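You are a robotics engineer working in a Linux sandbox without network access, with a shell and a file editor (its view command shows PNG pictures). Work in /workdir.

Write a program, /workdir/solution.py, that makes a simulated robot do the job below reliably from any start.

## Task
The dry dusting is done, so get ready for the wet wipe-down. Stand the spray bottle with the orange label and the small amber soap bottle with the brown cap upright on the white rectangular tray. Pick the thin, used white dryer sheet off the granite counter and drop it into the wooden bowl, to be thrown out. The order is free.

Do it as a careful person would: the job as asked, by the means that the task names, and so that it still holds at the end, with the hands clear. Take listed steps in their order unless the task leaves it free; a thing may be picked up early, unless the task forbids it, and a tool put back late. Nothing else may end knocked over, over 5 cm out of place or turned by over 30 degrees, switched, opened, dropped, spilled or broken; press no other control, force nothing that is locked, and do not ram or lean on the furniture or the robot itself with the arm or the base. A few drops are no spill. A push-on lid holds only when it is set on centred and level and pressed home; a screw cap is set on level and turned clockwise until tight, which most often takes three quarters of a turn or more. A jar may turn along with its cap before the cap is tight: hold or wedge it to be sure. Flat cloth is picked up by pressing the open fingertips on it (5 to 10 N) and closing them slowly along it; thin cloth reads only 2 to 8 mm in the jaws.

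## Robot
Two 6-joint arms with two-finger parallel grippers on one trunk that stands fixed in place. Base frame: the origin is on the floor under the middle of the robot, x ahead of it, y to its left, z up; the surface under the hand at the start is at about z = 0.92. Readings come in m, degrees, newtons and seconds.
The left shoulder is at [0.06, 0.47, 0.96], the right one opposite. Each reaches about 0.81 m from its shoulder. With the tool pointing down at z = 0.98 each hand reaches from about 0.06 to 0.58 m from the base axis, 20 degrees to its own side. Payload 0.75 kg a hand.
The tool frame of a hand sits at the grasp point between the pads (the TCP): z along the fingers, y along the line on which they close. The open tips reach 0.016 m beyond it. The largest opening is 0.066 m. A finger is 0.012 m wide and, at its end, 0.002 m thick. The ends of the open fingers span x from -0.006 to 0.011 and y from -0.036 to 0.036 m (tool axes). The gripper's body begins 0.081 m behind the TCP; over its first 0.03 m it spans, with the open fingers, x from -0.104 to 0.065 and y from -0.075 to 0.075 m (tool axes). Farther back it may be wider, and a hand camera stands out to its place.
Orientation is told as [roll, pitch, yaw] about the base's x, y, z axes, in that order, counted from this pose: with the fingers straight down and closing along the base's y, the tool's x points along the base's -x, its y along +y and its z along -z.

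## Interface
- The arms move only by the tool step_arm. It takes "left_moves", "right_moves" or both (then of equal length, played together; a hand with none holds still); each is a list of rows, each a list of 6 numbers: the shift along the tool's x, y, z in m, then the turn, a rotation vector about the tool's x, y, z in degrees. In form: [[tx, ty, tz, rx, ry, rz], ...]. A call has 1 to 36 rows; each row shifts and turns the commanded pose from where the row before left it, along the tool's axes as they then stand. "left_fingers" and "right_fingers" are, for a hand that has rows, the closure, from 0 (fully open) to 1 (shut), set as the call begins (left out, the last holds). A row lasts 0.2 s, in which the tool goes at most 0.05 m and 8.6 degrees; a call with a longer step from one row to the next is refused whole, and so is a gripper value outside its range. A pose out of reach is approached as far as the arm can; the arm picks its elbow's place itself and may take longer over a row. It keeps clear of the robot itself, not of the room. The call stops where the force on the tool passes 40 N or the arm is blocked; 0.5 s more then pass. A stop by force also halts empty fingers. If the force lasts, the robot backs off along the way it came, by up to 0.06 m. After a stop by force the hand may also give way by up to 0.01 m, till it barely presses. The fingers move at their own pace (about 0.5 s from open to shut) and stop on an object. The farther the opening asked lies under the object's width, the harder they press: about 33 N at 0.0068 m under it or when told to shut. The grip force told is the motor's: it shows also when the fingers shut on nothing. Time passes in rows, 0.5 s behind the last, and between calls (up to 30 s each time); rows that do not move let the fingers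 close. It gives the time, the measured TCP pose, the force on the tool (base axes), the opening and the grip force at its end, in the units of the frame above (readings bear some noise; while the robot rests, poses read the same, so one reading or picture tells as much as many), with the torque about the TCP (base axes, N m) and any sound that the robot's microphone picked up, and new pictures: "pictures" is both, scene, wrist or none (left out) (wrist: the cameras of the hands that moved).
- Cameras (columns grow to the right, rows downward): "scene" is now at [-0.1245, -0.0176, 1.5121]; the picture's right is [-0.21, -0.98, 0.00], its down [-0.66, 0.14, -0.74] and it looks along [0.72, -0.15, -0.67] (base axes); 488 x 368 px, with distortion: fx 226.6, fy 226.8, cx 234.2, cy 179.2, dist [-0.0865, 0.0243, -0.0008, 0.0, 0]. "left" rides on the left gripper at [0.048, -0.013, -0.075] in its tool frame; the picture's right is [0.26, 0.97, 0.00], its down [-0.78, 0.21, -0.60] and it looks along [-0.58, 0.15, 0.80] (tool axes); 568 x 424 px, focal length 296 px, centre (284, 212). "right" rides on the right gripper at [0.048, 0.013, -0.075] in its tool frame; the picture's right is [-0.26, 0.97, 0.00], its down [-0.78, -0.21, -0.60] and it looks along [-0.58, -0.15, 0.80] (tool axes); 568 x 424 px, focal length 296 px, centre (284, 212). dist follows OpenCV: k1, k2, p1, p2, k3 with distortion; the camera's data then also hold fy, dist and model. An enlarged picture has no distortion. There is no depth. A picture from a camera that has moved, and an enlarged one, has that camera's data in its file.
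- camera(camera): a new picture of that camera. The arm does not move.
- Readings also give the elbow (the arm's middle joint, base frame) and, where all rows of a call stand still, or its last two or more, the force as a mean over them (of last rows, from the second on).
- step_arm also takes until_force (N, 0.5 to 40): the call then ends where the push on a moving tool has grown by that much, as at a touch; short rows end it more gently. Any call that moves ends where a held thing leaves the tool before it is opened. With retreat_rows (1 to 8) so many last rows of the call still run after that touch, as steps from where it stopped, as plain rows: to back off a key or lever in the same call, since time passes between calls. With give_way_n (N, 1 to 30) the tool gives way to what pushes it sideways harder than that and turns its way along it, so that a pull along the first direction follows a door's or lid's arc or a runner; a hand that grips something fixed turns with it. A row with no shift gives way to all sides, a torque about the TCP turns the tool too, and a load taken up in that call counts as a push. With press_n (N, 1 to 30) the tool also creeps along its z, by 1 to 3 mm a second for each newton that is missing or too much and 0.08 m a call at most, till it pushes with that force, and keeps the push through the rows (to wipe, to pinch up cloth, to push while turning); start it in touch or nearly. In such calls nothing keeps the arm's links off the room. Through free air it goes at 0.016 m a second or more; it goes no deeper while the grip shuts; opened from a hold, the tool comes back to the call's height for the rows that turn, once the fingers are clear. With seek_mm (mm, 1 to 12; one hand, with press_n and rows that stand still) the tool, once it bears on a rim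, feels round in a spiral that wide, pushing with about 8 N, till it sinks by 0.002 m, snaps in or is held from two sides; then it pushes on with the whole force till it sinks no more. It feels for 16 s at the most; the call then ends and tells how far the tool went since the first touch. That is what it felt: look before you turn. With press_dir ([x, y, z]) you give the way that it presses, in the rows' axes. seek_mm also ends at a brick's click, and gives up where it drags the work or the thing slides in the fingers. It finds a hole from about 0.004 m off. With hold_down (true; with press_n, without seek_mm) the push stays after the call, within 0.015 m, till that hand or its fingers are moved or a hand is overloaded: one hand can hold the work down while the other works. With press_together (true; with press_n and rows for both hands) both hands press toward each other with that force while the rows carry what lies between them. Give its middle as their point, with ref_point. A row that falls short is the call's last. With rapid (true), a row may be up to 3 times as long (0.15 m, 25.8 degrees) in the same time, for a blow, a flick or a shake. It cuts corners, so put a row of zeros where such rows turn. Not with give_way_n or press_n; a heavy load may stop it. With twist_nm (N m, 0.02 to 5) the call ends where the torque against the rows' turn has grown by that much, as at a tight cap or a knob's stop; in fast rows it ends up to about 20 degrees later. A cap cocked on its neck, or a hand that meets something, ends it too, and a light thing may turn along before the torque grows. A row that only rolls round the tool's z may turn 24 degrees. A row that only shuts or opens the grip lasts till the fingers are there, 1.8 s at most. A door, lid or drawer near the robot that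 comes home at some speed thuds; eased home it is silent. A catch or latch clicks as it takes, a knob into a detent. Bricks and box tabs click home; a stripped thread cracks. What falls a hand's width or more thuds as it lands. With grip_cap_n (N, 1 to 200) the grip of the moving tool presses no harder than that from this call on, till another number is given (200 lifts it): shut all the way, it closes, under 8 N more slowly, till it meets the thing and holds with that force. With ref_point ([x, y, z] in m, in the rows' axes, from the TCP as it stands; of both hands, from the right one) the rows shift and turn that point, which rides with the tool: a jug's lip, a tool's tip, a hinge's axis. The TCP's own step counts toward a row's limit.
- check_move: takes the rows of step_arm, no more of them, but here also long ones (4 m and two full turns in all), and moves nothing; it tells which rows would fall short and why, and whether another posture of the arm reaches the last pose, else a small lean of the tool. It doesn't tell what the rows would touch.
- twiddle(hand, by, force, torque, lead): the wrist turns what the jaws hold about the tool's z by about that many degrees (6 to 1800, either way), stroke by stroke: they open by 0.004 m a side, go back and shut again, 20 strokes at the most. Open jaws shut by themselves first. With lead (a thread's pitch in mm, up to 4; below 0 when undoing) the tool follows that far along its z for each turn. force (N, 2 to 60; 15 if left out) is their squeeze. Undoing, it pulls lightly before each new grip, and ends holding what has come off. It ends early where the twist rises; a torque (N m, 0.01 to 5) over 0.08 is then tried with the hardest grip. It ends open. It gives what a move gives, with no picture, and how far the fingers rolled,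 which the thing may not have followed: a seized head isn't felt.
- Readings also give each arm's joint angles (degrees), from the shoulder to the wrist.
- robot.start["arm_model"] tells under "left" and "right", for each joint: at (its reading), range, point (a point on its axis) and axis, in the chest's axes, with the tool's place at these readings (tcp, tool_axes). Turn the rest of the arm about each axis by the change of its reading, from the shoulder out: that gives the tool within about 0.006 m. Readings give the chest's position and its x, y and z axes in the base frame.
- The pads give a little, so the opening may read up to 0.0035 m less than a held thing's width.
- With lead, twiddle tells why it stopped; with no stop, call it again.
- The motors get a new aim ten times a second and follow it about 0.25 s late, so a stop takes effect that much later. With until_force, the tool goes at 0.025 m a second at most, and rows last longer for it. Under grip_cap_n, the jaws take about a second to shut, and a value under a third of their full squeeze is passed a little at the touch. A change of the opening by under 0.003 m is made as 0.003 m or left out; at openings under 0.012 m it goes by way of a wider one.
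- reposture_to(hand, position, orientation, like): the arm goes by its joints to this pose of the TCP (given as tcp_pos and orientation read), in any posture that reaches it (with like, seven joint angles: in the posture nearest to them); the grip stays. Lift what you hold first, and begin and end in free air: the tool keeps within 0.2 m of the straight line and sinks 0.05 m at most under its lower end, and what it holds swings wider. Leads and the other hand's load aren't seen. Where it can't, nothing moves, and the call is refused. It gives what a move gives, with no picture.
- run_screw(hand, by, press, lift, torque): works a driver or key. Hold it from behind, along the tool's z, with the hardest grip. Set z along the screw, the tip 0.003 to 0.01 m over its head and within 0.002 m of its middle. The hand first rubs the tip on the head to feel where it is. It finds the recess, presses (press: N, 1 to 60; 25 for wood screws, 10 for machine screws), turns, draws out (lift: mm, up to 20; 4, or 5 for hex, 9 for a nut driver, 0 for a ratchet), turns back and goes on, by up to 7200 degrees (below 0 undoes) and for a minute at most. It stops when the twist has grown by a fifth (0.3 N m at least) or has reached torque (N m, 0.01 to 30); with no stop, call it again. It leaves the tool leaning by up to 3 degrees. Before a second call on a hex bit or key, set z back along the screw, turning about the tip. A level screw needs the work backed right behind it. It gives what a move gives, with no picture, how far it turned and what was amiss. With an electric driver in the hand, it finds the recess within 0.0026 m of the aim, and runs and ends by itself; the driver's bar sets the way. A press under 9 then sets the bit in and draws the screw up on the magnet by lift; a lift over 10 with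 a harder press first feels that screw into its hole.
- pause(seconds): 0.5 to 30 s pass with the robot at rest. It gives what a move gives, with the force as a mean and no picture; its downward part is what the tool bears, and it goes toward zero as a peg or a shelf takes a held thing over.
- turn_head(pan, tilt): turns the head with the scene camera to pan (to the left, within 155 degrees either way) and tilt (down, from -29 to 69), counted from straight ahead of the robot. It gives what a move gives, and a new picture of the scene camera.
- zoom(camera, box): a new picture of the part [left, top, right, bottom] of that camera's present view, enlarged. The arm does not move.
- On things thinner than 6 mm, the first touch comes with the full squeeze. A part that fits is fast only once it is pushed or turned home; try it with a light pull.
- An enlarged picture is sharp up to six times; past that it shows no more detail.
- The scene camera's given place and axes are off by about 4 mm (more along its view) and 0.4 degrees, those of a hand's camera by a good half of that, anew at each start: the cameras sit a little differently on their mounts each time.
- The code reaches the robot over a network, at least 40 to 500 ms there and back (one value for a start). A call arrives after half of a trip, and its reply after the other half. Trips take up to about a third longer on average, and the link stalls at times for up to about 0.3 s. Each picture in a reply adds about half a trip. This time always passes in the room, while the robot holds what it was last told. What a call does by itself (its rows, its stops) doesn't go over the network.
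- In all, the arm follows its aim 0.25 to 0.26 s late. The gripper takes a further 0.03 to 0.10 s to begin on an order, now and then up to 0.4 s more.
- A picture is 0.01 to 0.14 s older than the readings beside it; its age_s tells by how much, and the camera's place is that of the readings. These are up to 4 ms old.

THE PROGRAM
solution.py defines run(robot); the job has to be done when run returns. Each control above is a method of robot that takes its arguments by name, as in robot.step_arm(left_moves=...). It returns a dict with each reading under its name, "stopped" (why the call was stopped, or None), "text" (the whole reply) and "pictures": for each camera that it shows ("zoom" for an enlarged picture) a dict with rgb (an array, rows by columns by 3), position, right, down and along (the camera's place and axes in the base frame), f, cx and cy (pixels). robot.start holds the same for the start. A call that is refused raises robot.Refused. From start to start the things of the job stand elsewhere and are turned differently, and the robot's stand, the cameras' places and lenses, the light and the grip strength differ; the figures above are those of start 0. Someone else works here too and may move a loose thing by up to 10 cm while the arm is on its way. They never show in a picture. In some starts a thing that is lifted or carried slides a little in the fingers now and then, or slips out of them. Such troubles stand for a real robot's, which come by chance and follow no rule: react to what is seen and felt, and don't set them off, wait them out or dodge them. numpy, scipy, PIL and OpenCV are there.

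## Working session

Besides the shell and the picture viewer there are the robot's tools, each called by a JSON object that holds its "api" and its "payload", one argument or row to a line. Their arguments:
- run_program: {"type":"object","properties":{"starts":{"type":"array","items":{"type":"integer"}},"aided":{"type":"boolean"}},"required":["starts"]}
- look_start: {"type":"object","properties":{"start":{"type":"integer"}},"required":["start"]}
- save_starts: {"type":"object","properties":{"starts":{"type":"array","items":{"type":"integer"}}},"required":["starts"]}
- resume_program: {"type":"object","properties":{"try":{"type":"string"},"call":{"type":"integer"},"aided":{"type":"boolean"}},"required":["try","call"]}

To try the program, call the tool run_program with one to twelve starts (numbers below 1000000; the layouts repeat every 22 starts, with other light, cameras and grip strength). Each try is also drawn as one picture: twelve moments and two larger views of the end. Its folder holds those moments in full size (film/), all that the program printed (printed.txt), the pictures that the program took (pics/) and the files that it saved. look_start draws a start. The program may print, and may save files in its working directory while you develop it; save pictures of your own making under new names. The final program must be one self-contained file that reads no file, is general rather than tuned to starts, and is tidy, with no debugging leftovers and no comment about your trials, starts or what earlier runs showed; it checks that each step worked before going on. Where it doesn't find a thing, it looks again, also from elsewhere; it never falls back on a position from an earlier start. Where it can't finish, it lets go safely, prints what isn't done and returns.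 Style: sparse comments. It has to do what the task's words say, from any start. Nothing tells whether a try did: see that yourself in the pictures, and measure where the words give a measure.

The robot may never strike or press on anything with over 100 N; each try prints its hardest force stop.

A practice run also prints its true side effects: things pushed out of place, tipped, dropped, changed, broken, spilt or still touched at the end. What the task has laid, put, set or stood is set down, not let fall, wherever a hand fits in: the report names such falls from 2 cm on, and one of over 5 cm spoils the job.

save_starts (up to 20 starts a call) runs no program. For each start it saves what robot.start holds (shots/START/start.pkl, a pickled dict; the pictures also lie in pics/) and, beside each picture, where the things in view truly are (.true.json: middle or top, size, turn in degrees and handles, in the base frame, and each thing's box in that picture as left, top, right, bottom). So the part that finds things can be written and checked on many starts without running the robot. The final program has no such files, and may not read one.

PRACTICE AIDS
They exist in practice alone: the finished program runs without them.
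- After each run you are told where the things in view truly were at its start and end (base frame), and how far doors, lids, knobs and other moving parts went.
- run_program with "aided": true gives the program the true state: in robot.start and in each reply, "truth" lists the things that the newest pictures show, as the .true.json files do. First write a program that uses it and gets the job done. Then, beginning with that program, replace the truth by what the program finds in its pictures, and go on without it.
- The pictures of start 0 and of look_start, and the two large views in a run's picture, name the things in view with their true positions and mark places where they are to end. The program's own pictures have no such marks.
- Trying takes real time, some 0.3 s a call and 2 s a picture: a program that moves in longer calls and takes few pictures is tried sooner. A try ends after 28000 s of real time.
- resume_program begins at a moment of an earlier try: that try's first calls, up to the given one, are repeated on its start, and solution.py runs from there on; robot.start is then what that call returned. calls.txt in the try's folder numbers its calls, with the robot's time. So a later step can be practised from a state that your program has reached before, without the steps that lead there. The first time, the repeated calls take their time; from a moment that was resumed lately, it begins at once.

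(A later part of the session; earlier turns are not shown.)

```bash
cd /workdir && cat dev/p3_arm.py dev/p4_plan.py
```

```text
FINGER_BALLS = np.array([[0.003, 0.035, 0.012, 0.006], [0.001, 0.04, -0.004, 0.011], [-0.001, 0.047, -0.028, 0.018],
                         [-0.003, 0.055, -0.06, 0.026]])
HAND_BALLS = np.array([[-0.003, -0.05, -0.1, 0.03], [-0.003, 0, -0.1, 0.03], [-0.003, 0.05, -0.1, 0.03],
                       [0.048, 0, -0.08, 0.024], [-0.08, 0, -0.11, 0.032], [-0.04, 0, -0.13, 0.028],
                       [0, 0, -0.15, 0.04], [0, 0, -0.2, 0.045]])


class Arm:
    """Kinematics and motion of one arm, in true poses."""

    def __init__(self, link, side):
        self.link, self.side = link, side
        model = link.robot.start["arm_model"][side]
        point = np.array(model["point"])
        self.shoulder = point[1] + link.robot.start["chest position"]
        self.upper = np.linalg.norm(point[3] - point[1])
        self.fore = np.linalg.norm(point[5] - point[3])
        self.hand = np.linalg.norm(model["tcp"] - point[5])
        self.lowest = np.radians(model["range"][1][1] - model["at"][1]) + np.arcsin(
            (point[3] - point[1]) @ level(bearing(point[5] - point[1])) / self.upper)
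        self.offset, self.twist = np.zeros(3), np.eye(3)
        self.mount = self.grey = None
        self.outward = np.sign(self.shoulder[1])
        self.rest = Pose(self.shoulder + [0.19, -0.03 * self.outward, 0.3],
                         tool_axes(-0.9 * self.outward, np.radians(56)))

    def reading(self, name):
        return self.link.last[f"{self.side}_{name}"]

    @property
    def opening(self):
        return self.reading("grip_width")

    def read_pose(self):
        axes = Rotation.from_euler("xyz", self.reading("orientation"), degrees=True).as_matrix()
        return Pose(np.array(self.reading("tcp_pos")), axes @ FINGERS_DOWN)

    def pose(self):
        read = self.read_pose()
        return Pose(read.p + self.offset, read.R @ self.twist)

    def as_read(self, pose):
        return Pose(pose.p - self.offset, pose.R @ self.twist.T)

    def posture(self, poses):
        """Elbow, wrist and the room (degrees) left to the nearest joint limit or singularity."""
        poses = self.as_read(poses)
        fingers = poses.R[..., 2]
        wrist = poses.p - self.hand * fingers
        span = wrist - self.shoulder
        out, far = level(bearing(span)), np.linalg.norm(span, axis=-1)
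        cos_open = (self.upper ** 2 + far ** 2 - self.fore ** 2) / (2 * self.upper * far)
        opening = np.arccos(np.clip(cos_open, -1, 1))
        lean = np.arctan2(dot(span, out), span[..., 2]) - opening
        elbow = self.shoulder + self.upper * (np.sin(lean)[..., None] * out + np.cos(lean)[..., None] * UP)
        fore, across = unit(wrist - elbow), np.cross(UP, out)
        hinge = unit(np.cross(fore, fingers))
        bend = np.degrees(np.arccos(np.clip(dot(fore, fingers), -1, 1)))
        swivel = np.degrees(np.arccos(np.clip(dot(hinge, across), -1, 1)))
        roll = np.degrees(np.arccos(np.clip(dot(hinge, poses.R[..., 1]), -1, 1)))
        room = np.minimum.reduce([
            2 * (np.degrees(opening) - 7), np.degrees(self.lowest - lean) - 2, 72 - np.degrees(opening),
            bend - 10, 123 - bend, 115 - swivel, 168 - roll, 400 * (dot(span, out) - 0.07),
            100 - np.abs(np.degrees(bearing(span)))])
        return elbow, wrist, room

    def shape(self, poses, opening=WIDEST):
        """Balls that fill the fingers (the first eight), the hand and the arm, and the joints' room."""
        elbow, wrist, room = self.posture(poses)
        finger = FINGER_BALLS - [0, (WIDEST - opening) / 2, 0, 0]
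        hand = np.concatenate([finger, finger * [1, -1, 1, 1], HAND_BALLS])
        t = np.linspace(0.15, 1.0, 6)[:, None]
        centres = np.concatenate([poses.p[:, None] + hand[:, :3] @ poses.R.transpose(0, 2, 1),
                                  wrist[:, None] + t * (elbow - wrist)[:, None]], axis=1)
        radii = np.broadcast_to(np.r_[hand[:, 3], np.full(len(t), 0.04)], centres.shape[:2])
        return np.concatenate([centres, radii[..., None]], axis=-1), room

    def swing(self, a, b):
        """A path on which the wrist turns round the shoulder, so that it stays within reach."""
        ends = []
        for pose in (a, b):
            span = pose.p - self.hand * pose.R[:, 2] - self.shoulder
            back = turn(-UP * bearing(span))
            ends.append((bearing(span), back @ span, back @ pose.R))
        (yaw0, span0, axes0), (yaw1, span1, axes1) = ends
        t = np.linspace(0.0, 1.0, steps_between(a, b, 0.012, 2.5) + 1)[:, None]
        yaw = turn((yaw0 + t * (yaw1 - yaw0)) * UP)
        axes = yaw @ axes0 @ turn(t * rotvec(axes0.T @ axes1))
        wrist = self.shoulder + np.einsum("nij,nj->ni", yaw, span0 + t * (span1 - span0))
        return Pose(wrist + self.hand * axes[..., 2], axes)

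    def step(self, rows, fingers=None, **options):
        options[f"{self.side}_moves"] = np.asarray(rows, float).tolist()
        if fingers is not None:
            options[f"{self.side}_fingers"] = float(fingers)
        return self.link.call("step_arm", **options)["stopped"]

    def follow(self, path, speed=0.15, **options):
        """Runs along a path that begins where the hand is. Returns why it stopped early, if it did."""
        path = self.as_read(path)
        turns = rotvec(path.R[:-1].transpose(0, 2, 1) @ path.R[1:])
        lengths = np.maximum(np.linalg.norm(np.diff(path.p, axis=0), axis=1), 0.3 * np.linalg.norm(turns, axis=1))
        along = np.r_[0.0, np.cumsum(lengths + 1e-9)]
        t = np.linspace(0.0, 1.0, int(np.ceil(along[-1] / (0.2 * speed) * 1.25)) + 1)[1:]
        marks = np.interp(t - np.sin(2 * np.pi * t) / (8 * np.pi), along / along[-1], np.arange(len(along)))
        rows, last = [], path[0]
        for mark in marks:
            i = min(int(mark), len(turns) - 1)
            here = Pose(path.p[i] + (mark - i) * (path.p[i + 1] - path.p[i]), path.R[i] @ turn((mark - i) * turns[i]))
            rows.append(np.r_[last.R.T @ (here.p - last.p), np.degrees(rotvec(last.R.T @ here.R))])
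            last = here
        for first in range(0, len(rows), 36):
            stopped = self.step(rows[first:first + 36], **options)
            if stopped:
                return stopped
        return None

    def run(self, path, speed=0.15, **options):
        stopped = self.follow(path, speed, **options)
        if stopped:
            raise Trouble(f"the {self.side} arm was stopped: {stopped}")

    def slide(self, goal, speed=0.06, within=None):
        """Goes straight to a pose and, if asked, takes up what the soft joints fall short."""
        self.run(line(self.pose(), goal), speed)
        if within:
            self.settle(goal, within)

    def settle(self, goal, within):
        """Across the fingers the tolerance is halved. The other ways overshoot, so they get a part at a time."""
        for _ in range(5):
            now = self.pose()
            error, askew = (goal.p - now.p) @ goal.R, np.linalg.norm(rotvec(now.R.T @ goal.R)) > 0.05
            if np.linalg.norm(error * [1, 2, 1]) < within and not askew:
                break
            self.run(line(now, Pose(now.p + goal.R @ (error * [0.7, 1.0, 0.7]), goal.R if askew else now.R)), 0.05)

    def grip(self, closure, rows=3, **options):
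        self.step(np.zeros((rows, 6)), fingers=closure, **options)
        return self.opening


class Link:
    """The robot and its newest readings."""

    def __init__(self, robot):
        self.robot, self.last = robot, dict(robot.start)

    def call(self, control, **arguments):
        try:
            reply = getattr(self.robot, control)(**arguments)
        except self.robot.Refused as refusal:
            raise Trouble(f"{control} was refused: {refusal}") from refusal
        self.last.update(reply)
        return reply


class Space:
    """What the arm must not touch: the counter, the tray and balls."""

    def __init__(self, tray, ball_sets):
        self.tray = tray
        self.balls = np.concatenate([*ball_sets, [[0.0, 0.0, -9.0, 0.0]]])
        self.tree = cKDTree(self.balls[:, :3])

    def to_things(self, balls):
        distances, nearest = self.tree.query(balls[..., :3], k=3, distance_upper_bound=0.13)
        gaps = (distances - np.r_[self.balls[:, 3], 0.0][nearest]).min(axis=-1)
        return np.minimum(gaps - balls[..., 3], 0.06).min(axis=-1)

    def to_surfaces(self, balls):
        gaps = balls[..., 2] - COUNTER
        if self.tray is not None:
            out = np.concatenate([self.tray.beyond(balls), balls[..., 2:3] - Tray.TOP], axis=-1)
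            gaps = np.minimum(gaps, np.linalg.norm(np.maximum(out, 0), axis=-1) + np.minimum(out.max(axis=-1), 0))
        return (gaps - balls[..., 3]).min(axis=-1)

    def gap(self, balls):
        return np.minimum(self.to_things(balls), self.to_surfaces(balls))


def risk(room, gap):
    """What a pose costs for coming near joint limits and things; endless if it is not possible."""
    cost = ramp(room, 12.0, 0.0) ** 2 + 2 * ramp(gap, 0.04, 0.005) ** 2
    return np.where((room > 0) & (gap > 0.005), cost, np.inf)


def carried(poses, load):
    centres = poses.p[:, None] + load[:, :3] @ poses.R.transpose(0, 2, 1)
    return np.concatenate([centres, np.broadcast_to(load[:, 3:], centres.shape[:2] + (1,))], axis=-1)


def as_load(balls, tool):
    return np.c_[(balls[:, :3] - tool.p) @ tool.R, balls[:, 3]]


def route(arm, start, goal, space, load=None, opening=WIDEST):
    """A short clear path between two poses. Its ends may be as tight as they are."""
    def tightness(path):
        balls, room = arm.shape(path, opening)
        if load is None:
            return room, space.gap(balls)
        held = carried(path, load)
        return room, np.minimum.reduce([space.gap(balls), space.to_things(held), 1.6 * space.to_surfaces(held) + 0.015])

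    (room0, room1), (gap0, gap1) = tightness(stack([start, goal]))

    def cost(path):
        room, gap = tightness(path)
        steps = np.linalg.norm(np.diff(path.p, axis=0), axis=1)
        gone = np.r_[0.0, np.cumsum(steps)]
        need = np.minimum.reduce([np.full(len(gap), 0.018), gap0 - 0.004 + 0.1 * gone, gap1 - 0.004 + 0.1 * (gone[-1] - gone)])
        if (gap < need).any() or room.min() < min(room0, room1, 1.0) - 1.0:
            return np.inf
        rate = 1 + 6 * ramp(gap, 0.05, 0.015) ** 2 + ramp(room, 8.0, 0.0)
        if load is not None:
            rate += 15 * (path.p[:, 2] - min(start.p[2], goal.p[2]))
        return np.sum(steps * rate[1:]) + 0.002 * len(gap)

    def by_way_of(*vias):
        stops = [start, *vias, goal]
        return stack([arm.swing(a, b) for a, b in zip(stops, stops[1:])])

    def drawn_in(pose, inward, height):
        return pose.shifted(inward * level(bearing(arm.shoulder - pose.p)) + max(height - pose.p[2], 0.0) * UP)

    direct = by_way_of()
    paths = [direct, line(start, goal)]
    top, low = max(start.p[2], goal.p[2]), min(start.p[2], goal.p[2])
    for height in (low, top, top + 0.05, top + 0.1, top + 0.16):
        for inward in (0.0, 0.05, 0.1, 0.16):
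            first, second = drawn_in(start, inward, height), drawn_in(goal, inward, height)
            paths += [by_way_of(first), by_way_of(second), by_way_of(first, second)]
    middle = direct[len(direct.p) // 2]
    paths += [by_way_of(middle.shifted(by)) for by in grid(*[[-0.12, -0.06, 0.0, 0.06, 0.12]] * 2, [0.0])]
    costs = [cost(path) for path in paths]
    dice = np.random.default_rng(0)

    def anywhere_near(pose):
        point = pose.p + dice.uniform([-0.16, -0.16, 0.0], [0.16, 0.16, 0.22])
        plain = tool_axes(bearing(point - arm.shoulder), dice.uniform(0.5, 1.5))
        return Pose(point, plain if dice.random() < 0.3 else turn(UP * dice.normal(0, 0.3)) @ pose.R)

    for attempt in range(900):
        if np.isfinite(min(costs)) and (attempt == 0 or attempt > 150):
            break
        paths.append(by_way_of(*[anywhere_near(pose) for pose in (start, middle, goal) if dice.random() < 0.7]))
        costs.append(cost(paths[-1]))
    if not np.isfinite(min(costs)):
        raise Trouble(f"no clear way for the {arm.side} arm")
    return paths[int(np.argmin(costs))]


CARRY_OVER = 0.03
OFF_LINE = np.radians(np.arange(-70, 71, 10))


@dataclass
class Transfer:
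    """How one arm takes a bottle and where it stands it."""
    cost: float
    arm: Arm
    bottle: Bottle
    grasp: Pose
    release: Pose

    @property
    def placed(self):
        return self.bottle.moved(self.grasp, self.release)


def vantage(grasps, bottle):
    """Where the hand stops to look at a bottle before it goes in."""
    if not bottle.upright:
        return grasps.backed(0.09)
    ahead = np.cross(grasps.R[..., 1], UP)
    pitch = np.radians(52) - np.arcsin(-grasps.R[..., 2, 2])
    return Pose(grasps.p - 0.12 * ahead + 0.1 * UP, turn(pitch[..., None] * grasps.R[..., 1]) @ grasps.R)


def hands_round(arm, points, dip):
    """Poses at these points with headings on both sides of the arm's own, and how far each is off it."""
    headings = (bearing(points - arm.shoulder)[:, None] + OFF_LINE).ravel()
    poses = Pose(np.repeat(points, len(OFF_LINE), axis=0), turn(headings[:, None] * UP) @ tool_axes(0.0, dip))
    return poses, np.abs(np.tile(OFF_LINE, len(points)))


def pose_risk(arm, stages, space, opening=WIDEST):
    """The fingertips may come close to the counter or the tray, the rest of the arm may not."""
    shapes = [arm.shape(poses, opening) for poses in stages]
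    gaps = [np.minimum.reduce([space.to_things(balls), space.to_surfaces(balls[:, 8:]),
                               5 * space.to_surfaces(balls[:, :8]) + 0.01]) for balls, _ in shapes]
    return risk(np.min([room for _, room in shapes], axis=0), np.min(gaps, axis=0))


def best_grasp(arm, bottle, dip, space):
    """The cheapest grasp with the fingers leaning by an angle toward the bottle's foot."""
    kind, point = bottle.kind, bottle.at(bottle.kind.grip_height)
    if bottle.upright:
        grasps, off_line = hands_round(arm, point[None], dip)
        lift = max(Tray.TOP + CARRY_OVER - bottle.foot[2], CARRY_OVER)
    else:
        ahead = turn(OFF_LINE[:, None] / 2 * bottle.axis) @ unit(bottle.axis * bottle.axis[2] - UP)
        frames = np.stack([ahead, np.cross(bottle.axis, ahead), np.broadcast_to(bottle.axis, ahead.shape)], axis=-1)
        grasps, off_line, lift = Pose(point - 0.002 * ahead, frames @ tool_axes(0.0, dip)), OFF_LINE, 0.06
    way_in = [grasps, grasps.backed(0.03), grasps.backed(0.06), vantage(grasps, bottle)]
    costs = pose_risk(arm, way_in + [grasps.shifted(lift * UP)], space) + 0.25 * off_line ** 2
    if kind.has_nozzle:
        head = Space(None, [bottle.balls()[-9:]])
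        shapes = [arm.shape(poses)[0] for poses in way_in] + [arm.shape(grasps, 2 * kind.radius(kind.grip_height))[0]]
        gap = np.min([head.to_things(balls) for balls in shapes], axis=0)
        costs = costs + np.where(gap > -0.004, 2 * ramp(gap, 0.014, 0.0) ** 2, np.inf)
    best = int(np.argmin(costs))
    return costs[best], grasps[best]


def best_release(arm, held, spots, space):
    """The cheapest way to stand a bottle, given in the tool's axes, on one of the spots (rows of x, y, z, cost)."""
    releases, off_line = hands_round(arm, spots[:, :3], np.arcsin(-held.axis[2]))
    axes = releases.R @ onto(held.axis, releases.R[0, 2])
    releases = Pose(releases.p - axes @ held.foot, axes)
    stages = [releases, releases.shifted(CARRY_OVER * UP), releases.backed(0.05), releases.backed(0.1)]
    beside = space.to_things(carried(releases, held.balls()))
    costs = pose_risk(arm, stages, space) + risk(90.0, beside) + 0.25 * off_line ** 2
    costs = costs + np.repeat(spots[:, 3], len(OFF_LINE))
    best = int(np.argmin(costs))
    return costs[best], releases[best]


def plan_transfer(arms, bottle, spots, space):
    plans, dips = [], bottle.kind.dips if bottle.upright else (-10, 0, 10, 20, 30)
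    for arm in arms:
        for dip in dips:
            cost, grasp = best_grasp(arm, bottle, np.radians(dip), space)
            if np.isfinite(cost):
                more, release = best_release(arm, bottle.moved(grasp, TOOL), spots, space)
                cost += more + 0.01 * (dips[-1] - dip) + 0.5 * np.linalg.norm(release.p - grasp.p)
                plans.append(Transfer(cost, arm, bottle, grasp, release))
    return cheapest(plans)


def cheapest(plans):
    return min((p for p in plans if p is not None and np.isfinite(p.cost)), key=lambda p: p.cost, default=None)


def tray_spots(tray, alongs=np.linspace(-0.072, 0.072, 9)):
    return np.array([[*tray.spot(along, across), 10 * abs(across) + 12 * max(abs(along) - 0.055, 0)]
                     for along, across in grid(alongs, [-0.024, -0.012, 0.0, 0.012, 0.024])])


def counter_spots(near, tray, sheet):
    """Free places on the counter, the cheaper the nearer they are to a point."""
    spots = grid(np.arange(0.36, 0.6, 0.04), np.arange(-0.44, 0.45, 0.04), [COUNTER])
    spots = spots[tray.margin(spots) < -0.06]
    if sheet is not None:
        spots = spots[cKDTree(sheet.points).query(spots)[0] > 0.045]
    return np.c_[spots, 8 * apart(spots, near)]


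SHEET_BALLS = np.c_[0.07 * level(np.linspace(-np.pi, np.pi, 10, endpoint=False)) + 0.016 * UP, np.full(10, 0.03)]


@dataclass
class Pinch:
    """Where one arm sets its open fingertips on the sheet."""
    cost: float
    arm: Arm
    pose: Pose


def plan_pinch(arms, sheet, bowl, space):
    """A pinch near the sheet's middle and, where the arm can, along its length, which gathers it most."""
    flat = sheet.points[~sheet.in_bowl | (apart(sheet.points, bowl.middle) < 0.05)]
    if not len(flat):
        return None
    tree, middle, plans = cKDTree(flat[:, :2]), sheet.middle, []
    spots = middle + grid(*[np.arange(-0.084, 0.085, 0.012)] * 2, [0.017])
    spots = spots[tree.query(spots[:, :2])[0] < 0.004]
    tips = np.array([[0.005, y, 0.017] for y in (-0.04, -0.02, 0.02, 0.04)])
    for arm in arms:
        if not len(spots) or into_bowl(arm, bowl, space) is None:
            continue
        for dip in np.radians([88, 78, 68, 58, 48]):
            poses, off_line = hands_round(arm, spots, dip)
            off_sheet = tree.query((poses.p[:, None] + tips @ poses.R.transpose(0, 2, 1))[..., :2])[0].max(axis=1)
            balls, room = arm.shape(poses)
            room = np.minimum(room, arm.posture(poses.backed(0.07))[2])
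            gap = np.minimum(space.to_things(balls), space.to_surfaces(balls[:, 8:]))
            costs = (risk(room - 3, gap) + 60 * off_sheet + 25 * apart(poses.p, middle) + 0.1 * off_line ** 2
                     + 1.2 * (np.pi / 2 - dip) ** 2 - 0.4 * (poses.R[..., 1] @ sheet.lengthwise) ** 2)
            plans.append(Pinch(costs.min(), arm, poses[int(np.argmin(costs))]))
    return cheapest(plans)


def into_bowl(arm, bowl, space):
    """A pose high over the bowl's middle and one as deep in it as the hand fits, or None."""
    plans = []
    for dip, depth in grid(np.radians([88, 78, 68, 58, 48, 38]), [0.018, 0.01, 0.0, -0.015, -0.03]):
        lows, off_line = hands_round(arm, bowl.middle[None] - depth * UP, dip)
        highs = lows.shifted((0.11 + depth) * UP)
        costs = pose_risk(arm, [lows, highs], space, 0.04) + 0.2 * off_line ** 2 + 0.5 * (np.pi / 2 - dip) ** 2 - 50 * depth
        best = int(np.argmin(costs))
        plans.append((costs[best], highs[best], lows[best]))
    cost, high, low = min(plans, key=lambda plan: plan[0])
    return (high, low) if np.isfinite(cost) else None
```

```bash
cd /workdir && cat dev/p5_job.py
```

```text
class Eyes:
    """Takes pictures and places them in the common frame."""

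    def __init__(self, link, arms):
        self.link, self.arms = link, arms
        self.granite = self.grey = self.frame = self.scene_pose = None

    def aim(self):
        pan = self.link.last["head pan, tilt"][0] / 2
        self.frame = self.link.call("turn_head", pan=pan, tilt=41)["pictures"]["scene"]

    def placed(self, view):
        if self.scene_pose is not None:
            view.eye, view.axes = self.scene_pose
        return view

    def enlarged(self, left, top, width):
        height, full = self.frame["rgb"].shape[:2]
        size = np.array([width, width * height / full])
        corner = np.clip([left, top], 0, [full, height] - size)
        box = [int(n) for n in (*corner, *(corner + size))]
        return self.link.call("zoom", camera="scene", box=box)["pictures"]["zoom"]

    def panorama(self):
        height, full = self.frame["rgb"].shape[:2]
        width = 0.37 * full
        tops = self.frame["cy"] - np.array([0.95, 0.05]) * width * height / full
        return self.placed(View.stitched([self.enlarged(left, top, width)
                                          for top in tops for left in np.linspace(0, full - width, 3)]))

    def close_up(self, point, size=0.42):
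        """The scene camera's view of the surroundings of a point, with the arms marked as hiding."""
        wide = self.placed(View(self.frame))
        local = (point - wide.eye) @ wide.axes
        pixel = cv2.projectPoints(local[None], np.zeros(3), np.zeros(3),
                                  np.array([[wide.f, 0, wide.centre[0]], [0, wide.f, wide.centre[1]], [0, 0, 1]]),
                                  np.array(self.frame.get("dist", np.zeros(5)), float))[0].ravel()
        width = min(wide.f * size / local[2], 0.6 * wide.rgb.shape[1])
        view = self.placed(View(self.enlarged(pixel[0] - width / 2, pixel[1] - 0.377 * width, width)))
        classify(view, self.grey)
        for arm in self.arms:
            view.cover_balls(arm.shape(stack([arm.pose()]), arm.opening)[0][0])
        return view

    def raw_hand_view(self, arm):
        view = View(self.link.call("camera", camera=arm.side)["pictures"][arm.side])
        read = arm.read_pose()
        if arm.mount is None:
            arm.mount = mount_error(view, read)
        view.eye = view.eye + read.R @ arm.mount
        cover_fingers(view, read, arm.opening)
        return view

    def hand_view(self, arm, view=None):
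        """A hand camera's view. Where it shows enough granite, the arm learns its true pose from it."""
        view = view or self.raw_hand_view(arm)
        read = arm.read_pose()
        flecks = self.granite.match(view)
        if flecks is not None:
            fix = self.granite.align([(view, read.p, flecks)])[1]
            if np.linalg.norm(fix[:3]) < 0.04 and np.linalg.norm(fix[3:]) < 0.22:
                arm.offset, arm.twist = fix[:3], read.R.T @ turn(fix[3:]) @ read.R
                arm.grey = granite_colour(view, flecks[0])
        view.move(read.p, arm.offset, read.R @ arm.twist @ read.R.T)
        classify(view, view.rgb.mean(axis=(0, 1)) if arm.grey is None else arm.grey)
        return view

    def survey(self):
        """Views of the whole counter from the head and from both resting hands."""
        scene, hands = self.panorama(), [self.raw_hand_view(arm) for arm in self.arms]
        self.granite = Granite(scene)
        if self.scene_pose is None:
            matches = [(view, arm.read_pose().p, self.granite.match(view)) for arm, view in zip(self.arms, hands)]
            fix = self.granite.align([m for m in matches if m[2] is not None], scene_too=True)[0]
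            scene.move(scene.eye, fix[:3], turn(fix[3:]))
            self.scene_pose, self.granite = (scene.eye, scene.axes), Granite(scene)
        flecks = self.granite.points
        self.grey = granite_colour(scene, flecks[np.linalg.norm(flecks[:, :2] - [0.55, 0.0], axis=1) < 0.35])
        classify(scene, self.grey)
        return [scene] + [self.hand_view(arm, view) for arm, view in zip(self.arms, hands)]


def find_bottles(views, tray, lying_too=True):
    """The bottles that are seen well enough, each then marked in the views as hiding what is behind it."""
    bottles = {}
    for kind in (SPRAY, SOAP):
        found = [find_bottle(views, kind, tray)]
        if lying_too and (found[0] is None or found[0].score < 0.7):
            found.append(find_bottle(views, kind, tray, lying=True))
        bottle = max((b for b in found if b is not None), key=lambda b: b.score + 0.1 * b.upright, default=None)
        if bottle is not None and bottle.score > 0.45:
            bottles[kind] = replace(bottle, nozzle=nozzle_way(views, bottle)) if kind.has_nozzle else bottle
            for view in views:
                view.cover_balls(bottles[kind].balls())
    return bottles


def first(results):
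    return next((result for result in results if result is not None), None)


class Job:
    MOST_TRIES = 5

    def __init__(self, robot):
        self.link = Link(robot)
        self.arms = [Arm(self.link, side) for side in ("left", "right")]
        self.eyes = Eyes(self.link, self.arms)
        self.tray = self.bowl = self.sheet = None
        self.bottles, self.clutter = {}, np.zeros((0, 4))
        self.held = None
        self.tries = {SPRAY: 0, SOAP: 0, Sheet: 0}

    def space(self, without=None, bottles=None):
        bottles = self.bottles.values() if bottles is None else bottles
        balls = [b.balls() for b in bottles if b.kind is not without] + [self.clutter]
        return Space(self.tray, balls + ([] if self.bowl is None else [self.bowl.balls()]))

    def go(self, arm, goal):
        arm.run(route(arm, arm.pose(), goal, self.space()), 0.18)

    def look(self, thorough=False):
        """Finds everything anew, from other places too if anything is in doubt."""
        views = self.eyes.survey()
        self.read_views(views)
        sure = [b for b in self.bottles.values() if b.upright and b.score > 0.55]
        if thorough or len(sure) < 2 or not (self.tray and self.bowl and self.sheet):
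            self.read_views(views + self.views_from_elsewhere())

    def read_views(self, views):
        views = [copy(view) for view in views]
        bare = [copy(view) for view in views]
        find_bottles(bare, None, lying_too=False)
        self.tray = find_tray(bare) or first(find_tray([view]) for view in bare)
        self.bottles = find_bottles(views, self.tray)
        self.bowl = first(find_bowl(view) for view in views)
        if self.tray is not None:
            for view in views:
                view.cover_hull(self.tray.outline())
        leads = range(len(views) if len(views) > 3 else 1)
        self.sheet = first(find_sheet(views[i:] + views[:i], self.bowl) for i in leads)
        if self.sheet is not None:
            views[0].cover_hull(self.sheet.points)
        if self.bowl is not None:
            views[0].cover_hull(np.concatenate([self.bowl.ring(0.1), self.bowl.ring(0.07, 0.052)]))
        self.clutter = find_clutter(views)

    def views_from_elsewhere(self):
        views = []
        for arm in self.arms:
            for ahead, inward, heading, dip in ((0.2, 0.08, 0.9, 40), (0.24, 0.2, 0.7, 76), (0.33, 0.03, 1.3, 60)):
                place = arm.shoulder + [ahead, -inward * arm.outward, 0.29]
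                try:
                    self.go(arm, Pose(place, tool_axes(-heading * arm.outward, np.radians(dip))))
                    views.append(self.eyes.hand_view(arm))
                except Trouble as trouble:
                    print(trouble)
            self.withdraw(arm)
        return views

    def sight(self, arm, point, without=None, size=0.42):
        views = [self.eyes.close_up(point, size), self.eyes.hand_view(arm)]
        for view in views:
            for bottle in self.bottles.values():
                if bottle.kind is not without:
                    view.cover_balls(bottle.balls())
        return views

    def is_placed(self, kind):
        bottle = self.bottles.get(kind)
        return (bottle is not None and self.tray is not None and bottle.upright and bottle.foot[2] > COUNTER + 0.02
                and self.tray.margin(bottle.foot) > kind.radius(0) + 0.006)

    def sheet_in_bowl(self):
        return self.sheet is not None and self.sheet.in_bowl.mean() > 0.85

    def undone(self):
        return ([f"the {kind.name} is not seen standing on the tray" for kind in (SPRAY, SOAP) if not self.is_placed(kind)]
                + ([] if self.sheet_in_bowl() else ["the dryer sheet is not seen in the bowl"]))

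    # The bottles

    def choose_transfer(self):
        """The next bottle to move, chosen so that the other can follow."""
        if self.tray is None:
            return None
        waiting = [b for b in self.bottles.values() if not self.is_placed(b.kind) and self.tries[b.kind] < self.MOST_TRIES]
        plans = []
        for bottle in waiting:
            space, other = self.space(bottle.kind), first(b for b in self.bottles.values() if b is not bottle)
            if other is not None and other not in waiting:
                plans.append(plan_transfer(self.arms, bottle, tray_spots(self.tray), space))
                continue
            for ends in np.outer([-1, 1], [0.055, 0.068]):
                plan = plan_transfer(self.arms, bottle, tray_spots(self.tray, ends), space)
                if plan is not None and other is not None:
                    then = plan_transfer(self.arms, other, tray_spots(self.tray, -ends), self.space(bottles=[plan.placed]))
                    plan.cost += 20.0 if then is None else then.cost
                plans.append(plan)
        return cheapest(plans) or cheapest(self.plan_relay(bottle) for bottle in waiting)

    def plan_relay(self, bottle):
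        """A way to stand a bottle on the counter, at a place from which it can go on to the tray."""
        space = self.space(bottle.kind)
        spots = counter_spots((bottle.foot + self.tray.middle) / 2, self.tray, self.sheet)
        for spot in spots[np.argsort(spots[:, 3])][:25]:
            plan = plan_transfer(self.arms, bottle, spot[None], space)
            if plan is not None and plan_transfer(self.arms, plan.placed, tray_spots(self.tray), space) is not None:
                return plan
        return None

    def confirm(self, arm, bottle):
        """The bottle, measured anew from close by; it must still be where it was."""
        kind = bottle.kind
        views = self.sight(arm, bottle.at(0.1), kind)
        seen = find_bottle(views, kind, self.tray, bottle.at(kind.height / 2), lying=not bottle.upright)
        if seen is None or seen.score < 0.4:
            raise Trouble(f"the {kind.name} is no longer seen at its place")
        seen = self.bottles[kind] = replace(seen, nozzle=bottle.nozzle)
        if np.linalg.norm(seen.at(kind.grip_height) - bottle.at(kind.grip_height)) > 0.018 or dot(seen.axis, bottle.axis) < 0.96:
            raise Trouble(f"the {kind.name} is not where it was")
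        return seen

    def take(self, plan):
        arm, bottle, grasp, kind = plan.arm, plan.bottle, plan.grasp, plan.bottle.kind
        self.go(arm, vantage(grasp, bottle))
        for distance in (0.055, 0.0, 0.0):
            seen = self.confirm(arm, bottle)
            swing, grip = onto(bottle.axis, seen.axis), kind.grip_height
            bottle, grasp = seen, Pose(seen.at(grip) + swing @ (grasp.p - bottle.at(grip)), swing @ grasp.R)
            if np.linalg.norm(grasp.backed(distance).p - arm.pose().p) > 0.02:
                arm.slide(grasp.backed(distance), 0.07 if distance else 0.04)
            arm.settle(grasp.backed(distance), 0.0045 + 0.04 * distance)
        width = arm.grip(1.0, rows=5, grip_cap_n=40)
        if abs(width + 0.002 - 2 * kind.radius(kind.grip_height)) > 0.008:
            raise Trouble(f"the fingers shut to {width:.3f} m, which is not the {kind.name}")
        self.held = bottle.moved(arm.pose(), TOOL)

    def check_hold(self, arm):
        """Measures how the bottle now sits in the fingers, and returns it."""
        kind, bottle = self.held.kind, self.held.moved(TOOL, arm.pose())
        seen = fit_held(self.sight(arm, bottle.at(0.08), kind), bottle, arm.pose())
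        if arm.opening < 0.012:
            raise Trouble(f"the {kind.name} has slipped out of the fingers")
        if seen.score > 0.35:
            bottle, self.held = seen, seen.moved(arm.pose(), TOOL)
        self.bottles[kind] = bottle
        return bottle

    def tray_has_changed(self):
        """Looks whether the tray and the other bottle are still where they were."""
        view, before = self.eyes.close_up(self.tray.middle + 0.04 * UP, 0.65), self.tray
        view.cover_balls(self.bottles[self.held.kind].balls())
        changed = False
        for bottle in [b for b in self.bottles.values() if b.kind is not self.held.kind]:
            seen = find_bottle([view], bottle.kind, self.tray, bottle.foot) if bottle.upright else None
            there = likeness([view], bottle.kind, bottle.foot[None], bottle.axis[None], 0.005)[0]
            if seen is not None and seen.score > max(0.6, there + 0.3) and apart(seen.foot, bottle.foot) > 0.015:
                self.bottles[bottle.kind], changed = replace(seen, nozzle=bottle.nozzle), True
            view.cover_balls(self.bottles[bottle.kind].balls())
        self.tray = find_tray([view], before)
        return changed or self.tray is not before

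    def release_on(self, arm, spots):
        """The spot and the hand's axes with which the held bottle can best be stood."""
        cost, release = best_release(arm, self.held, spots, self.space(self.held.kind))
        if not np.isfinite(cost):
            raise Trouble(f"no free place for the {self.held.kind.name}")
        return self.held.moved(TOOL, release).foot, release.R

    def standing(self, spot, axes):
        axes = onto(axes @ self.held.axis, UP) @ axes
        return Pose(spot - axes @ self.held.foot, axes)

    def carry(self, arm, spot, axes):
        goal = self.standing(spot + CARRY_OVER * UP, axes)
        arm.run(route(arm, arm.pose(), goal, self.space(self.held.kind), self.held.balls(), arm.opening), 0.1)
        self.check_hold(arm)

    def lower(self, arm, gap):
        """Goes down until the arm is held back by what it sets down, then eases off."""
        asked = 0.0
        for step in (max(gap, 0.0) + 0.002, *[0.005] * 6):
            before = arm.pose().p[2]
            arm.slide(arm.pose().shifted(-step * UP), 0.025)
            asked += step
            if asked > gap + 0.005 and before - arm.pose().p[2] < 0.3 * step:
                break
        arm.slide(arm.pose().shifted(0.005 * UP))

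    def set_down(self, arm, spot, axes):
        for _ in range(3):
            arm.slide(self.standing(spot + 0.018 * UP, axes), 0.04, within=0.01)
            self.lower(arm, self.held.moved(TOOL, arm.pose()).foot[2] - spot[2])
            bottle = self.check_hold(arm)
            if bottle.foot[2] - spot[2] < 0.009 and bottle.axis[2] > np.cos(np.radians(7)):
                break
        self.held = None
        self.bottles[bottle.kind] = replace(bottle, axis=UP)
        arm.grip(0.0)
        arm.slide(arm.pose().backed(0.1))

    def transfer(self, plan):
        arm, kind, spot, axes = plan.arm, plan.bottle.kind, plan.placed.foot, plan.release.R
        print(f"the {arm.side} hand takes the {kind.name}")
        self.tries[kind] += 1
        self.take(plan)
        rise = max(spot[2] - plan.bottle.foot[2], 0.0) + CARRY_OVER if plan.bottle.upright else 0.06
        arm.slide(arm.pose().shifted(rise * UP), within=0.012)
        self.check_hold(arm)
        for leg in range(4):
            if spot[2] > COUNTER + 0.02 and self.tray_has_changed():
                spots = tray_spots(self.tray)
                if not self.is_placed(SOAP if kind is SPRAY else SPRAY):
                    spots[:, 3] += 2.0 * (apart(spots, self.tray.middle) < 0.05)
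                spot, axes = self.release_on(arm, spots)
            elif leg:
                break
            self.carry(arm, spot, axes)
        self.set_down(arm, spot, axes)

    def put_aside(self, arm):
        """Stands a bottle that is still held on the nearest free place, or else lowers it where it is."""
        bottle = self.held.moved(TOOL, arm.pose())
        try:
            spot, axes = self.release_on(arm, counter_spots(bottle.foot, self.tray, self.sheet))
            self.carry(arm, spot, axes)
            self.set_down(arm, spot, axes)
        except Trouble:
            if self.held is not None and arm.opening > 0.012:
                self.lower(arm, Space(self.tray, []).to_surfaces(self.held.moved(TOOL, arm.pose()).balls()) + 0.008)

    # The sheet

    def choose_pinch(self):
        if self.sheet is None or self.bowl is None or self.sheet_in_bowl() or self.tries[Sheet] >= self.MOST_TRIES:
            return None
        return plan_pinch(self.arms, self.sheet, self.bowl, self.space())

    def confirm_sheet(self, arm):
        views = self.sight(arm, self.sheet.middle)
        if self.tray is not None:
            views[0].cover_hull(self.tray.outline())
        seen = find_sheet(views, self.bowl, self.sheet.middle)
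        expected = self.sheet.points[paleness(views, self.sheet.points)[1]]
        if len(expected) > 0.4 * len(self.sheet.points):
            if seen is None or apart(seen.points.mean(axis=0), expected.mean(axis=0)) > 0.018:
                raise Trouble("the dryer sheet is not where it was")

    def check_pinch(self, arm, view):
        pose = arm.pose()
        at_tips = pose.p + grid([0.012, 0.018], np.linspace(-0.015, 0.015, 7), [0.016, 0.022]) @ pose.R.T
        if arm.opening < 0.001 and view.sample(view.maps["white"], at_tips).mean() < 0.5:
            raise Trouble("the dryer sheet is not in the fingers")

    def discard_sheet(self, plan):
        arm, pinch = plan.arm, plan.pose
        print(f"the {arm.side} hand takes the dryer sheet")
        self.tries[Sheet] += 1
        self.go(arm, pinch.backed(0.07).shifted(0.02 * UP))
        self.confirm_sheet(arm)
        arm.slide(pinch.shifted(0.015 * UP), 0.05, within=0.01)
        pressing = {"press_n": 7, "press_dir": (-UP @ arm.pose().R).tolist()}
        arm.step(np.zeros((10, 6)), **pressing)
        arm.grip(1.0, rows=12, grip_cap_n=7, **pressing)
        arm.grip(1.0, rows=2, grip_cap_n=200)
        now = arm.pose()
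        arm.run(arm.swing(now, now.shifted(0.14 * UP + 0.04 * level(bearing(arm.shoulder - now.p)))), 0.08)
        self.check_pinch(arm, self.eyes.hand_view(arm))
        for _ in range(4):
            poses = into_bowl(arm, self.bowl, self.space())
            if poses is None:
                raise Trouble("the bowl is out of reach")
            high, low = poses
            arm.run(route(arm, arm.pose(), high, self.space(), SHEET_BALLS, arm.opening), 0.1)
            scene, hand = self.sight(arm, self.bowl.middle + 0.03 * UP, size=0.55)
            self.check_pinch(arm, hand)
            before, self.bowl = self.bowl, find_bowl(scene, self.bowl.middle) or self.bowl
            if apart(before.middle, self.bowl.middle) < 0.012:
                break
        arm.slide(low.shifted(0.04 * UP), 0.06, within=0.008)
        arm.slide(low, 0.04)
        arm.grip(0.4)
        arm.slide(high, 0.06)

    # The whole job

    def raise_to_rest(self, arm):
        now = arm.pose()
        out = (now.p - arm.shoulder) * [1, 1, 0]
        raised = now.shifted(max(1.16 - now.p[2], 0.0) * UP)
        drawn_in = raised.shifted(0.045 * UP - unit(out) * max(np.linalg.norm(out) - 0.32, 0.0))
        arm.follow(stack([line(now, raised), line(raised, drawn_in), arm.swing(drawn_in, arm.rest)]), 0.18)

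    def withdraw(self, arm):
        """Lets go safely and takes the hand back to where it is clear of everything."""
        try:
            if self.held is not None and arm.opening > 0.012:
                self.put_aside(arm)
            self.held = None
            if arm.opening < WIDEST - 0.004:
                arm.grip(0.0)
            if any(np.linalg.norm(b.balls()[:, :3] - arm.pose().p, axis=1).min() < 0.05 for b in self.bottles.values()):
                arm.slide(arm.pose().backed(0.09))
            if np.linalg.norm(arm.pose().p - arm.rest.p) > 0.04:
                self.go(arm, arm.rest)
        except Trouble as trouble:
            print(trouble)
            self.held = None
            arm.grip(0.0)
            self.raise_to_rest(arm)

    def work(self):
        """Tries the next step, if there is one that can be planned."""
        plan = self.choose_transfer() or self.choose_pinch()
        if plan is None:
            return False
        try:
            (self.transfer if isinstance(plan, Transfer) else self.discard_sheet)(plan)
        except Trouble as trouble:
            print(trouble)
        self.withdraw(plan.arm)
        return True

    def run(self):
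        for arm in self.arms:
            self.raise_to_rest(arm)
        self.eyes.aim()
        idle = 0
        while idle < 2:
            self.look(thorough=idle > 0)
            if not self.undone():
                print("done: both bottles stand on the tray and the dryer sheet is in the bowl")
                return
            idle = 0 if self.work() else idle + 1
        print("not done:", "; ".join(self.undone()))


def run(robot):
    Job(robot).run()
```

```bash
cd /workdir/dev && export OMP_NUM_THREADS=1 && cat dbg.py && cat lib.py && cat show.py && cat sum.py && python3 show.py a 007_start25 71 83 90 101; nproc; ls ../runs
```

```text
# ---- development logging
import builtins, pickle, time as _time
np.set_printoptions(precision=4, suppress=True, linewidth=200)
_log = open('log.txt', 'w')
_state = {'n': 0, 'pic': 0, 't': 0}
def L(*a):
    builtins.print(f"[{_state['n']} {_state['t']:.0f}s]", *a, file=_log, flush=True)
def print(*a):
    builtins.print(*a); L('>>', *a)
_call = Link.call
def _c(self, control, **k):
    r = _call(self, control, **k); _state['n'] += 1; _state['t'] = self.last['time_s']
    if control in ('step_arm', 'pause'):
        s = 'left' if 'left_moves' in k else 'right'
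        extra = [l for l in r['text'].split('\n') if not l.startswith(('left_', 'right_', 'time_s', 'chest', 'head', 'truth', 'left joints', 'right joints'))]
        L('  step', s, len(k.get(s + '_moves', [])), {a: b for a, b in k.items() if not a.endswith(('_moves', '_dir'))}, r[s + '_tcp_pos'], 'F', r[s + '_wrist_force'], 'w', r[s + '_grip_width'], r[s + '_grasp_force'], r['stopped'] or '', extra or '')
    return r
Link.call = _c
def _b(b): return None if b is None else f"{b.kind.name} foot {b.foot} axis {b.axis.round(2)} noz {None if b.nozzle is None else b.nozzle.round(2)} s {b.score:.2f}"
def _wrap(cls, name, after):
    f = getattr(cls, name)
    def g(self, *a, **k):
        r = f(self, *a, **k); after(self, r, *a, **k); return r
    setattr(cls, name, g)
def _dump(tag, views, **more):
    pickle.dump({'views': [dict(jpg=cv2.imencode('.png', v.rgb)[1], eye=v.eye, axes=v.axes, f=v.f, centre=v.centre, grey=getattr(v, 'grey', None), free=cv2.imencode('.png', np.uint16(v.free * 1000))[1]) for v in views], **more}, open(f"v{_state['n']:03d}_{tag}.pkl", 'wb'))
_cl = classify
def classify(view, grey):
    view.grey = grey; _cl(view, grey)
_wrap(Eyes, 'survey', lambda s, r: _dump('survey', r))
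_wrap(Job, 'sight', lambda s, r, arm, *a, **k: _dump('sight', r, p=arm.pose().p, R=arm.pose().R))
_wrap(Eyes, 'hand_view', lambda s, r, arm, *a: L('  hand', arm.side, 'off', (arm.offset * 1000).round(1), 'twist', np.degrees(rotvec(arm.twist)).round(1), 'true', arm.pose().p))
def _sh(h): return h and (h.middle, len(h.points) * 9e-6, round(float(h.in_bowl.mean()), 2))
_wrap(Job, 'look', lambda s, r, **k: L('LOOK', k, 'tray', s.tray, 'bowl', s.bowl, 'sheet', _sh(s.sheet), 'clutter', len(s.clutter), ''.join('\n     ' + _b(b) for b in s.bottles.values())))
_wrap(Job, 'choose_transfer', lambda s, r: L('PLAN', r and (r.arm.side, r.bottle.kind.name, round(float(r.cost), 2), 'z', r.grasp.R[:, 2].round(2), 'to', r.placed.foot, r.release.R[:, 2].round(2))))
_wrap(Job, 'choose_pinch', lambda s, r: L('PINCH', r and (r.arm.side, round(float(r.cost), 2), r.pose.p, 'z', r.pose.R[:, 2].round(2), 'y', r.pose.R[:, 1].round(2))))
_wrap(Job, 'confirm', lambda s, r, *a: L('confirm', _b(r)))
_wrap(Job, 'take', lambda s, r, *a: L('took', _b(s.held)))
_wrap(Job, 'check_hold', lambda s, r, *a: L('hold', _b(s.held), 'world', r.foot, r.axis.round(3)))
_wrap(Job, 'tray_has_changed', lambda s, r: L('tray changed', r, s.tray))
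_fs = find_sheet
def find_sheet(*a):
    r = _fs(*a); L('  find_sheet', _sh(r)); return r
_fb = find_bowl
def find_bowl(*a):
    r = _fb(*a); L('  find_bowl', r); return r
_cu = Eyes.close_up
def _close(self, point, size=0.42):
    r = _cu(self, point, size)
    if size > 0.6: _dump('tray', [r])
    return r
Eyes.close_up = _close
_wrap(Job, 'views_from_elsewhere', lambda s, r: (_dump('else', r), L('ELSEWHERE', len(r))))
import sys, pickle, glob
sys.path.insert(0, '/workdir/dev')
from src import *
import src
np.set_printoptions(precision=4, suppress=True, linewidth=200)
def load(path):
    d = pickle.load(open(path, 'rb')); views = []
    for v in d['views']:
        rgb = cv2.imdecode(v['jpg'], cv2.IMREAD_UNCHANGED)
        w = View(dict(rgb=rgb, position=v['eye'], right=v['axes'][:, 0], down=v['axes'][:, 1], along=v['axes'][:, 2], f=v['f'], cx=v['centre'][0], cy=v['centre'][1]))
        w.free = cv2.imdecode(v['free'], cv2.IMREAD_UNCHANGED).astype(np.float32) / 1000
        classify(w, v['grey']); w.grey = v['grey']; views.append(w)
    return views, d
def save(name, images, cols=2, size=(568, 424)):
    ims = []
    for im in images:
        if im.ndim == 2: im = np.dstack([np.uint8(np.clip(im, 0, 1) * 255)] * 3)
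        k = min(size[0] / im.shape[1], size[1] / im.shape[0])
        im = cv2.resize(im, None, fx=k, fy=k, interpolation=cv2.INTER_AREA)
        c = np.zeros((size[1], size[0], 3), np.uint8); c[:im.shape[0], :im.shape[1]] = im[:size[1], :size[0]]; ims.append(c)
    while len(ims) % cols: ims.append(np.zeros_like(ims[0]))
    out = np.vstack([np.hstack(ims[i:i + cols]) for i in range(0, len(ims), cols)])
    cv2.imwrite(f'/workdir/pics/{name}.png', out[..., ::-1])
def shade(v):
    im = v.rgb.copy(); m = np.uint8(v.free < 8)
    cs, _ = cv2.findContours(m, cv2.RETR_LIST, cv2.CHAIN_APPROX_NONE); cv2.drawContours(im, cs, -1, (0, 255, 255), 1); return im
import sys; from lib import *
# show.py out run n1 n2 ...
out, run = sys.argv[1:3]; ims = []
for n in sys.argv[3:]:
    views, d = load(glob.glob(f'/workdir/runs/{run}/v{int(n):03d}_*.pkl')[0]); ims += [shade(v) for v in views]
save(out, ims, cols=2 if len(ims) <= 4 else 3 if len(ims) % 3 == 0 and len(views) == 3 else 4, size=(568, 424) if len(ims) <= 4 else (426, 318))
# compact digest of run logs: sum.py glob
import sys, glob, re, numpy as np
for f in sorted(f for g in sys.argv[1:] for f in glob.glob(f'/workdir/runs/{g}/log.txt')):
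    out = []; last = None
    for l in open(f):
        n = l[1:l.find(' ')]
        if '] took' in l or '] hold' in l:
            v = [np.array(x.split(), float) for x in re.findall(r'\[([-0-9. e]+)\]', l[l.find(']') + 1:])]
            h = -v[0] @ v[1]; a = np.degrees(np.arcsin(-v[1][2])); s = re.search(r' s ([0-9.]+)', l).group(1)
            if 'took' in l: out.append(f"\n   {l.split()[3]}@{n} h{h*1000:.0f} a{a:.0f}")
            else: out.append(f"> h{h*1000:.0f} a{a:.0f} s{s} z{(v[-2][2]-0.959)*1000:.0f} t{np.degrees(np.hypot(*v[-1][:2])):.0f}")
        elif '>>' in l and 'hand takes' not in l and 'done: both' not in l: out.append(f'\n   !{n} ' + l.split('>>')[1].strip())
        elif 'ELSEWHERE' in l: out.append(f'\n   elsewhere@{n}')
        elif 'tray changed True' in l: out.append(f'TRAYCHANGED@{n}')
        elif 'step' in l and re.search(r"[a-z]{4,} [a-z]{2,}", l[l.find(' w '):]): out.append(f'\n   ~{n} ' + l[l.find(' w '):].strip()[:150])
        elif "'grip_cap_n': 200" in l: out.append(f"\n   pinch@{n} " + l[l.find(' w '):].strip())
        elif 'LOOK' in l: last = l
    print(f[14:-8], ' '.join(out), '| end', re.search(r'sheet (.*) clutter', last).group(1)[-14:])
1
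003_start0
004_start1
004_start10
004_start18
004_start5
005_start0
006_start0
007_start23
007_start24
007_start25
007_start26
007_start27
007_start28
```

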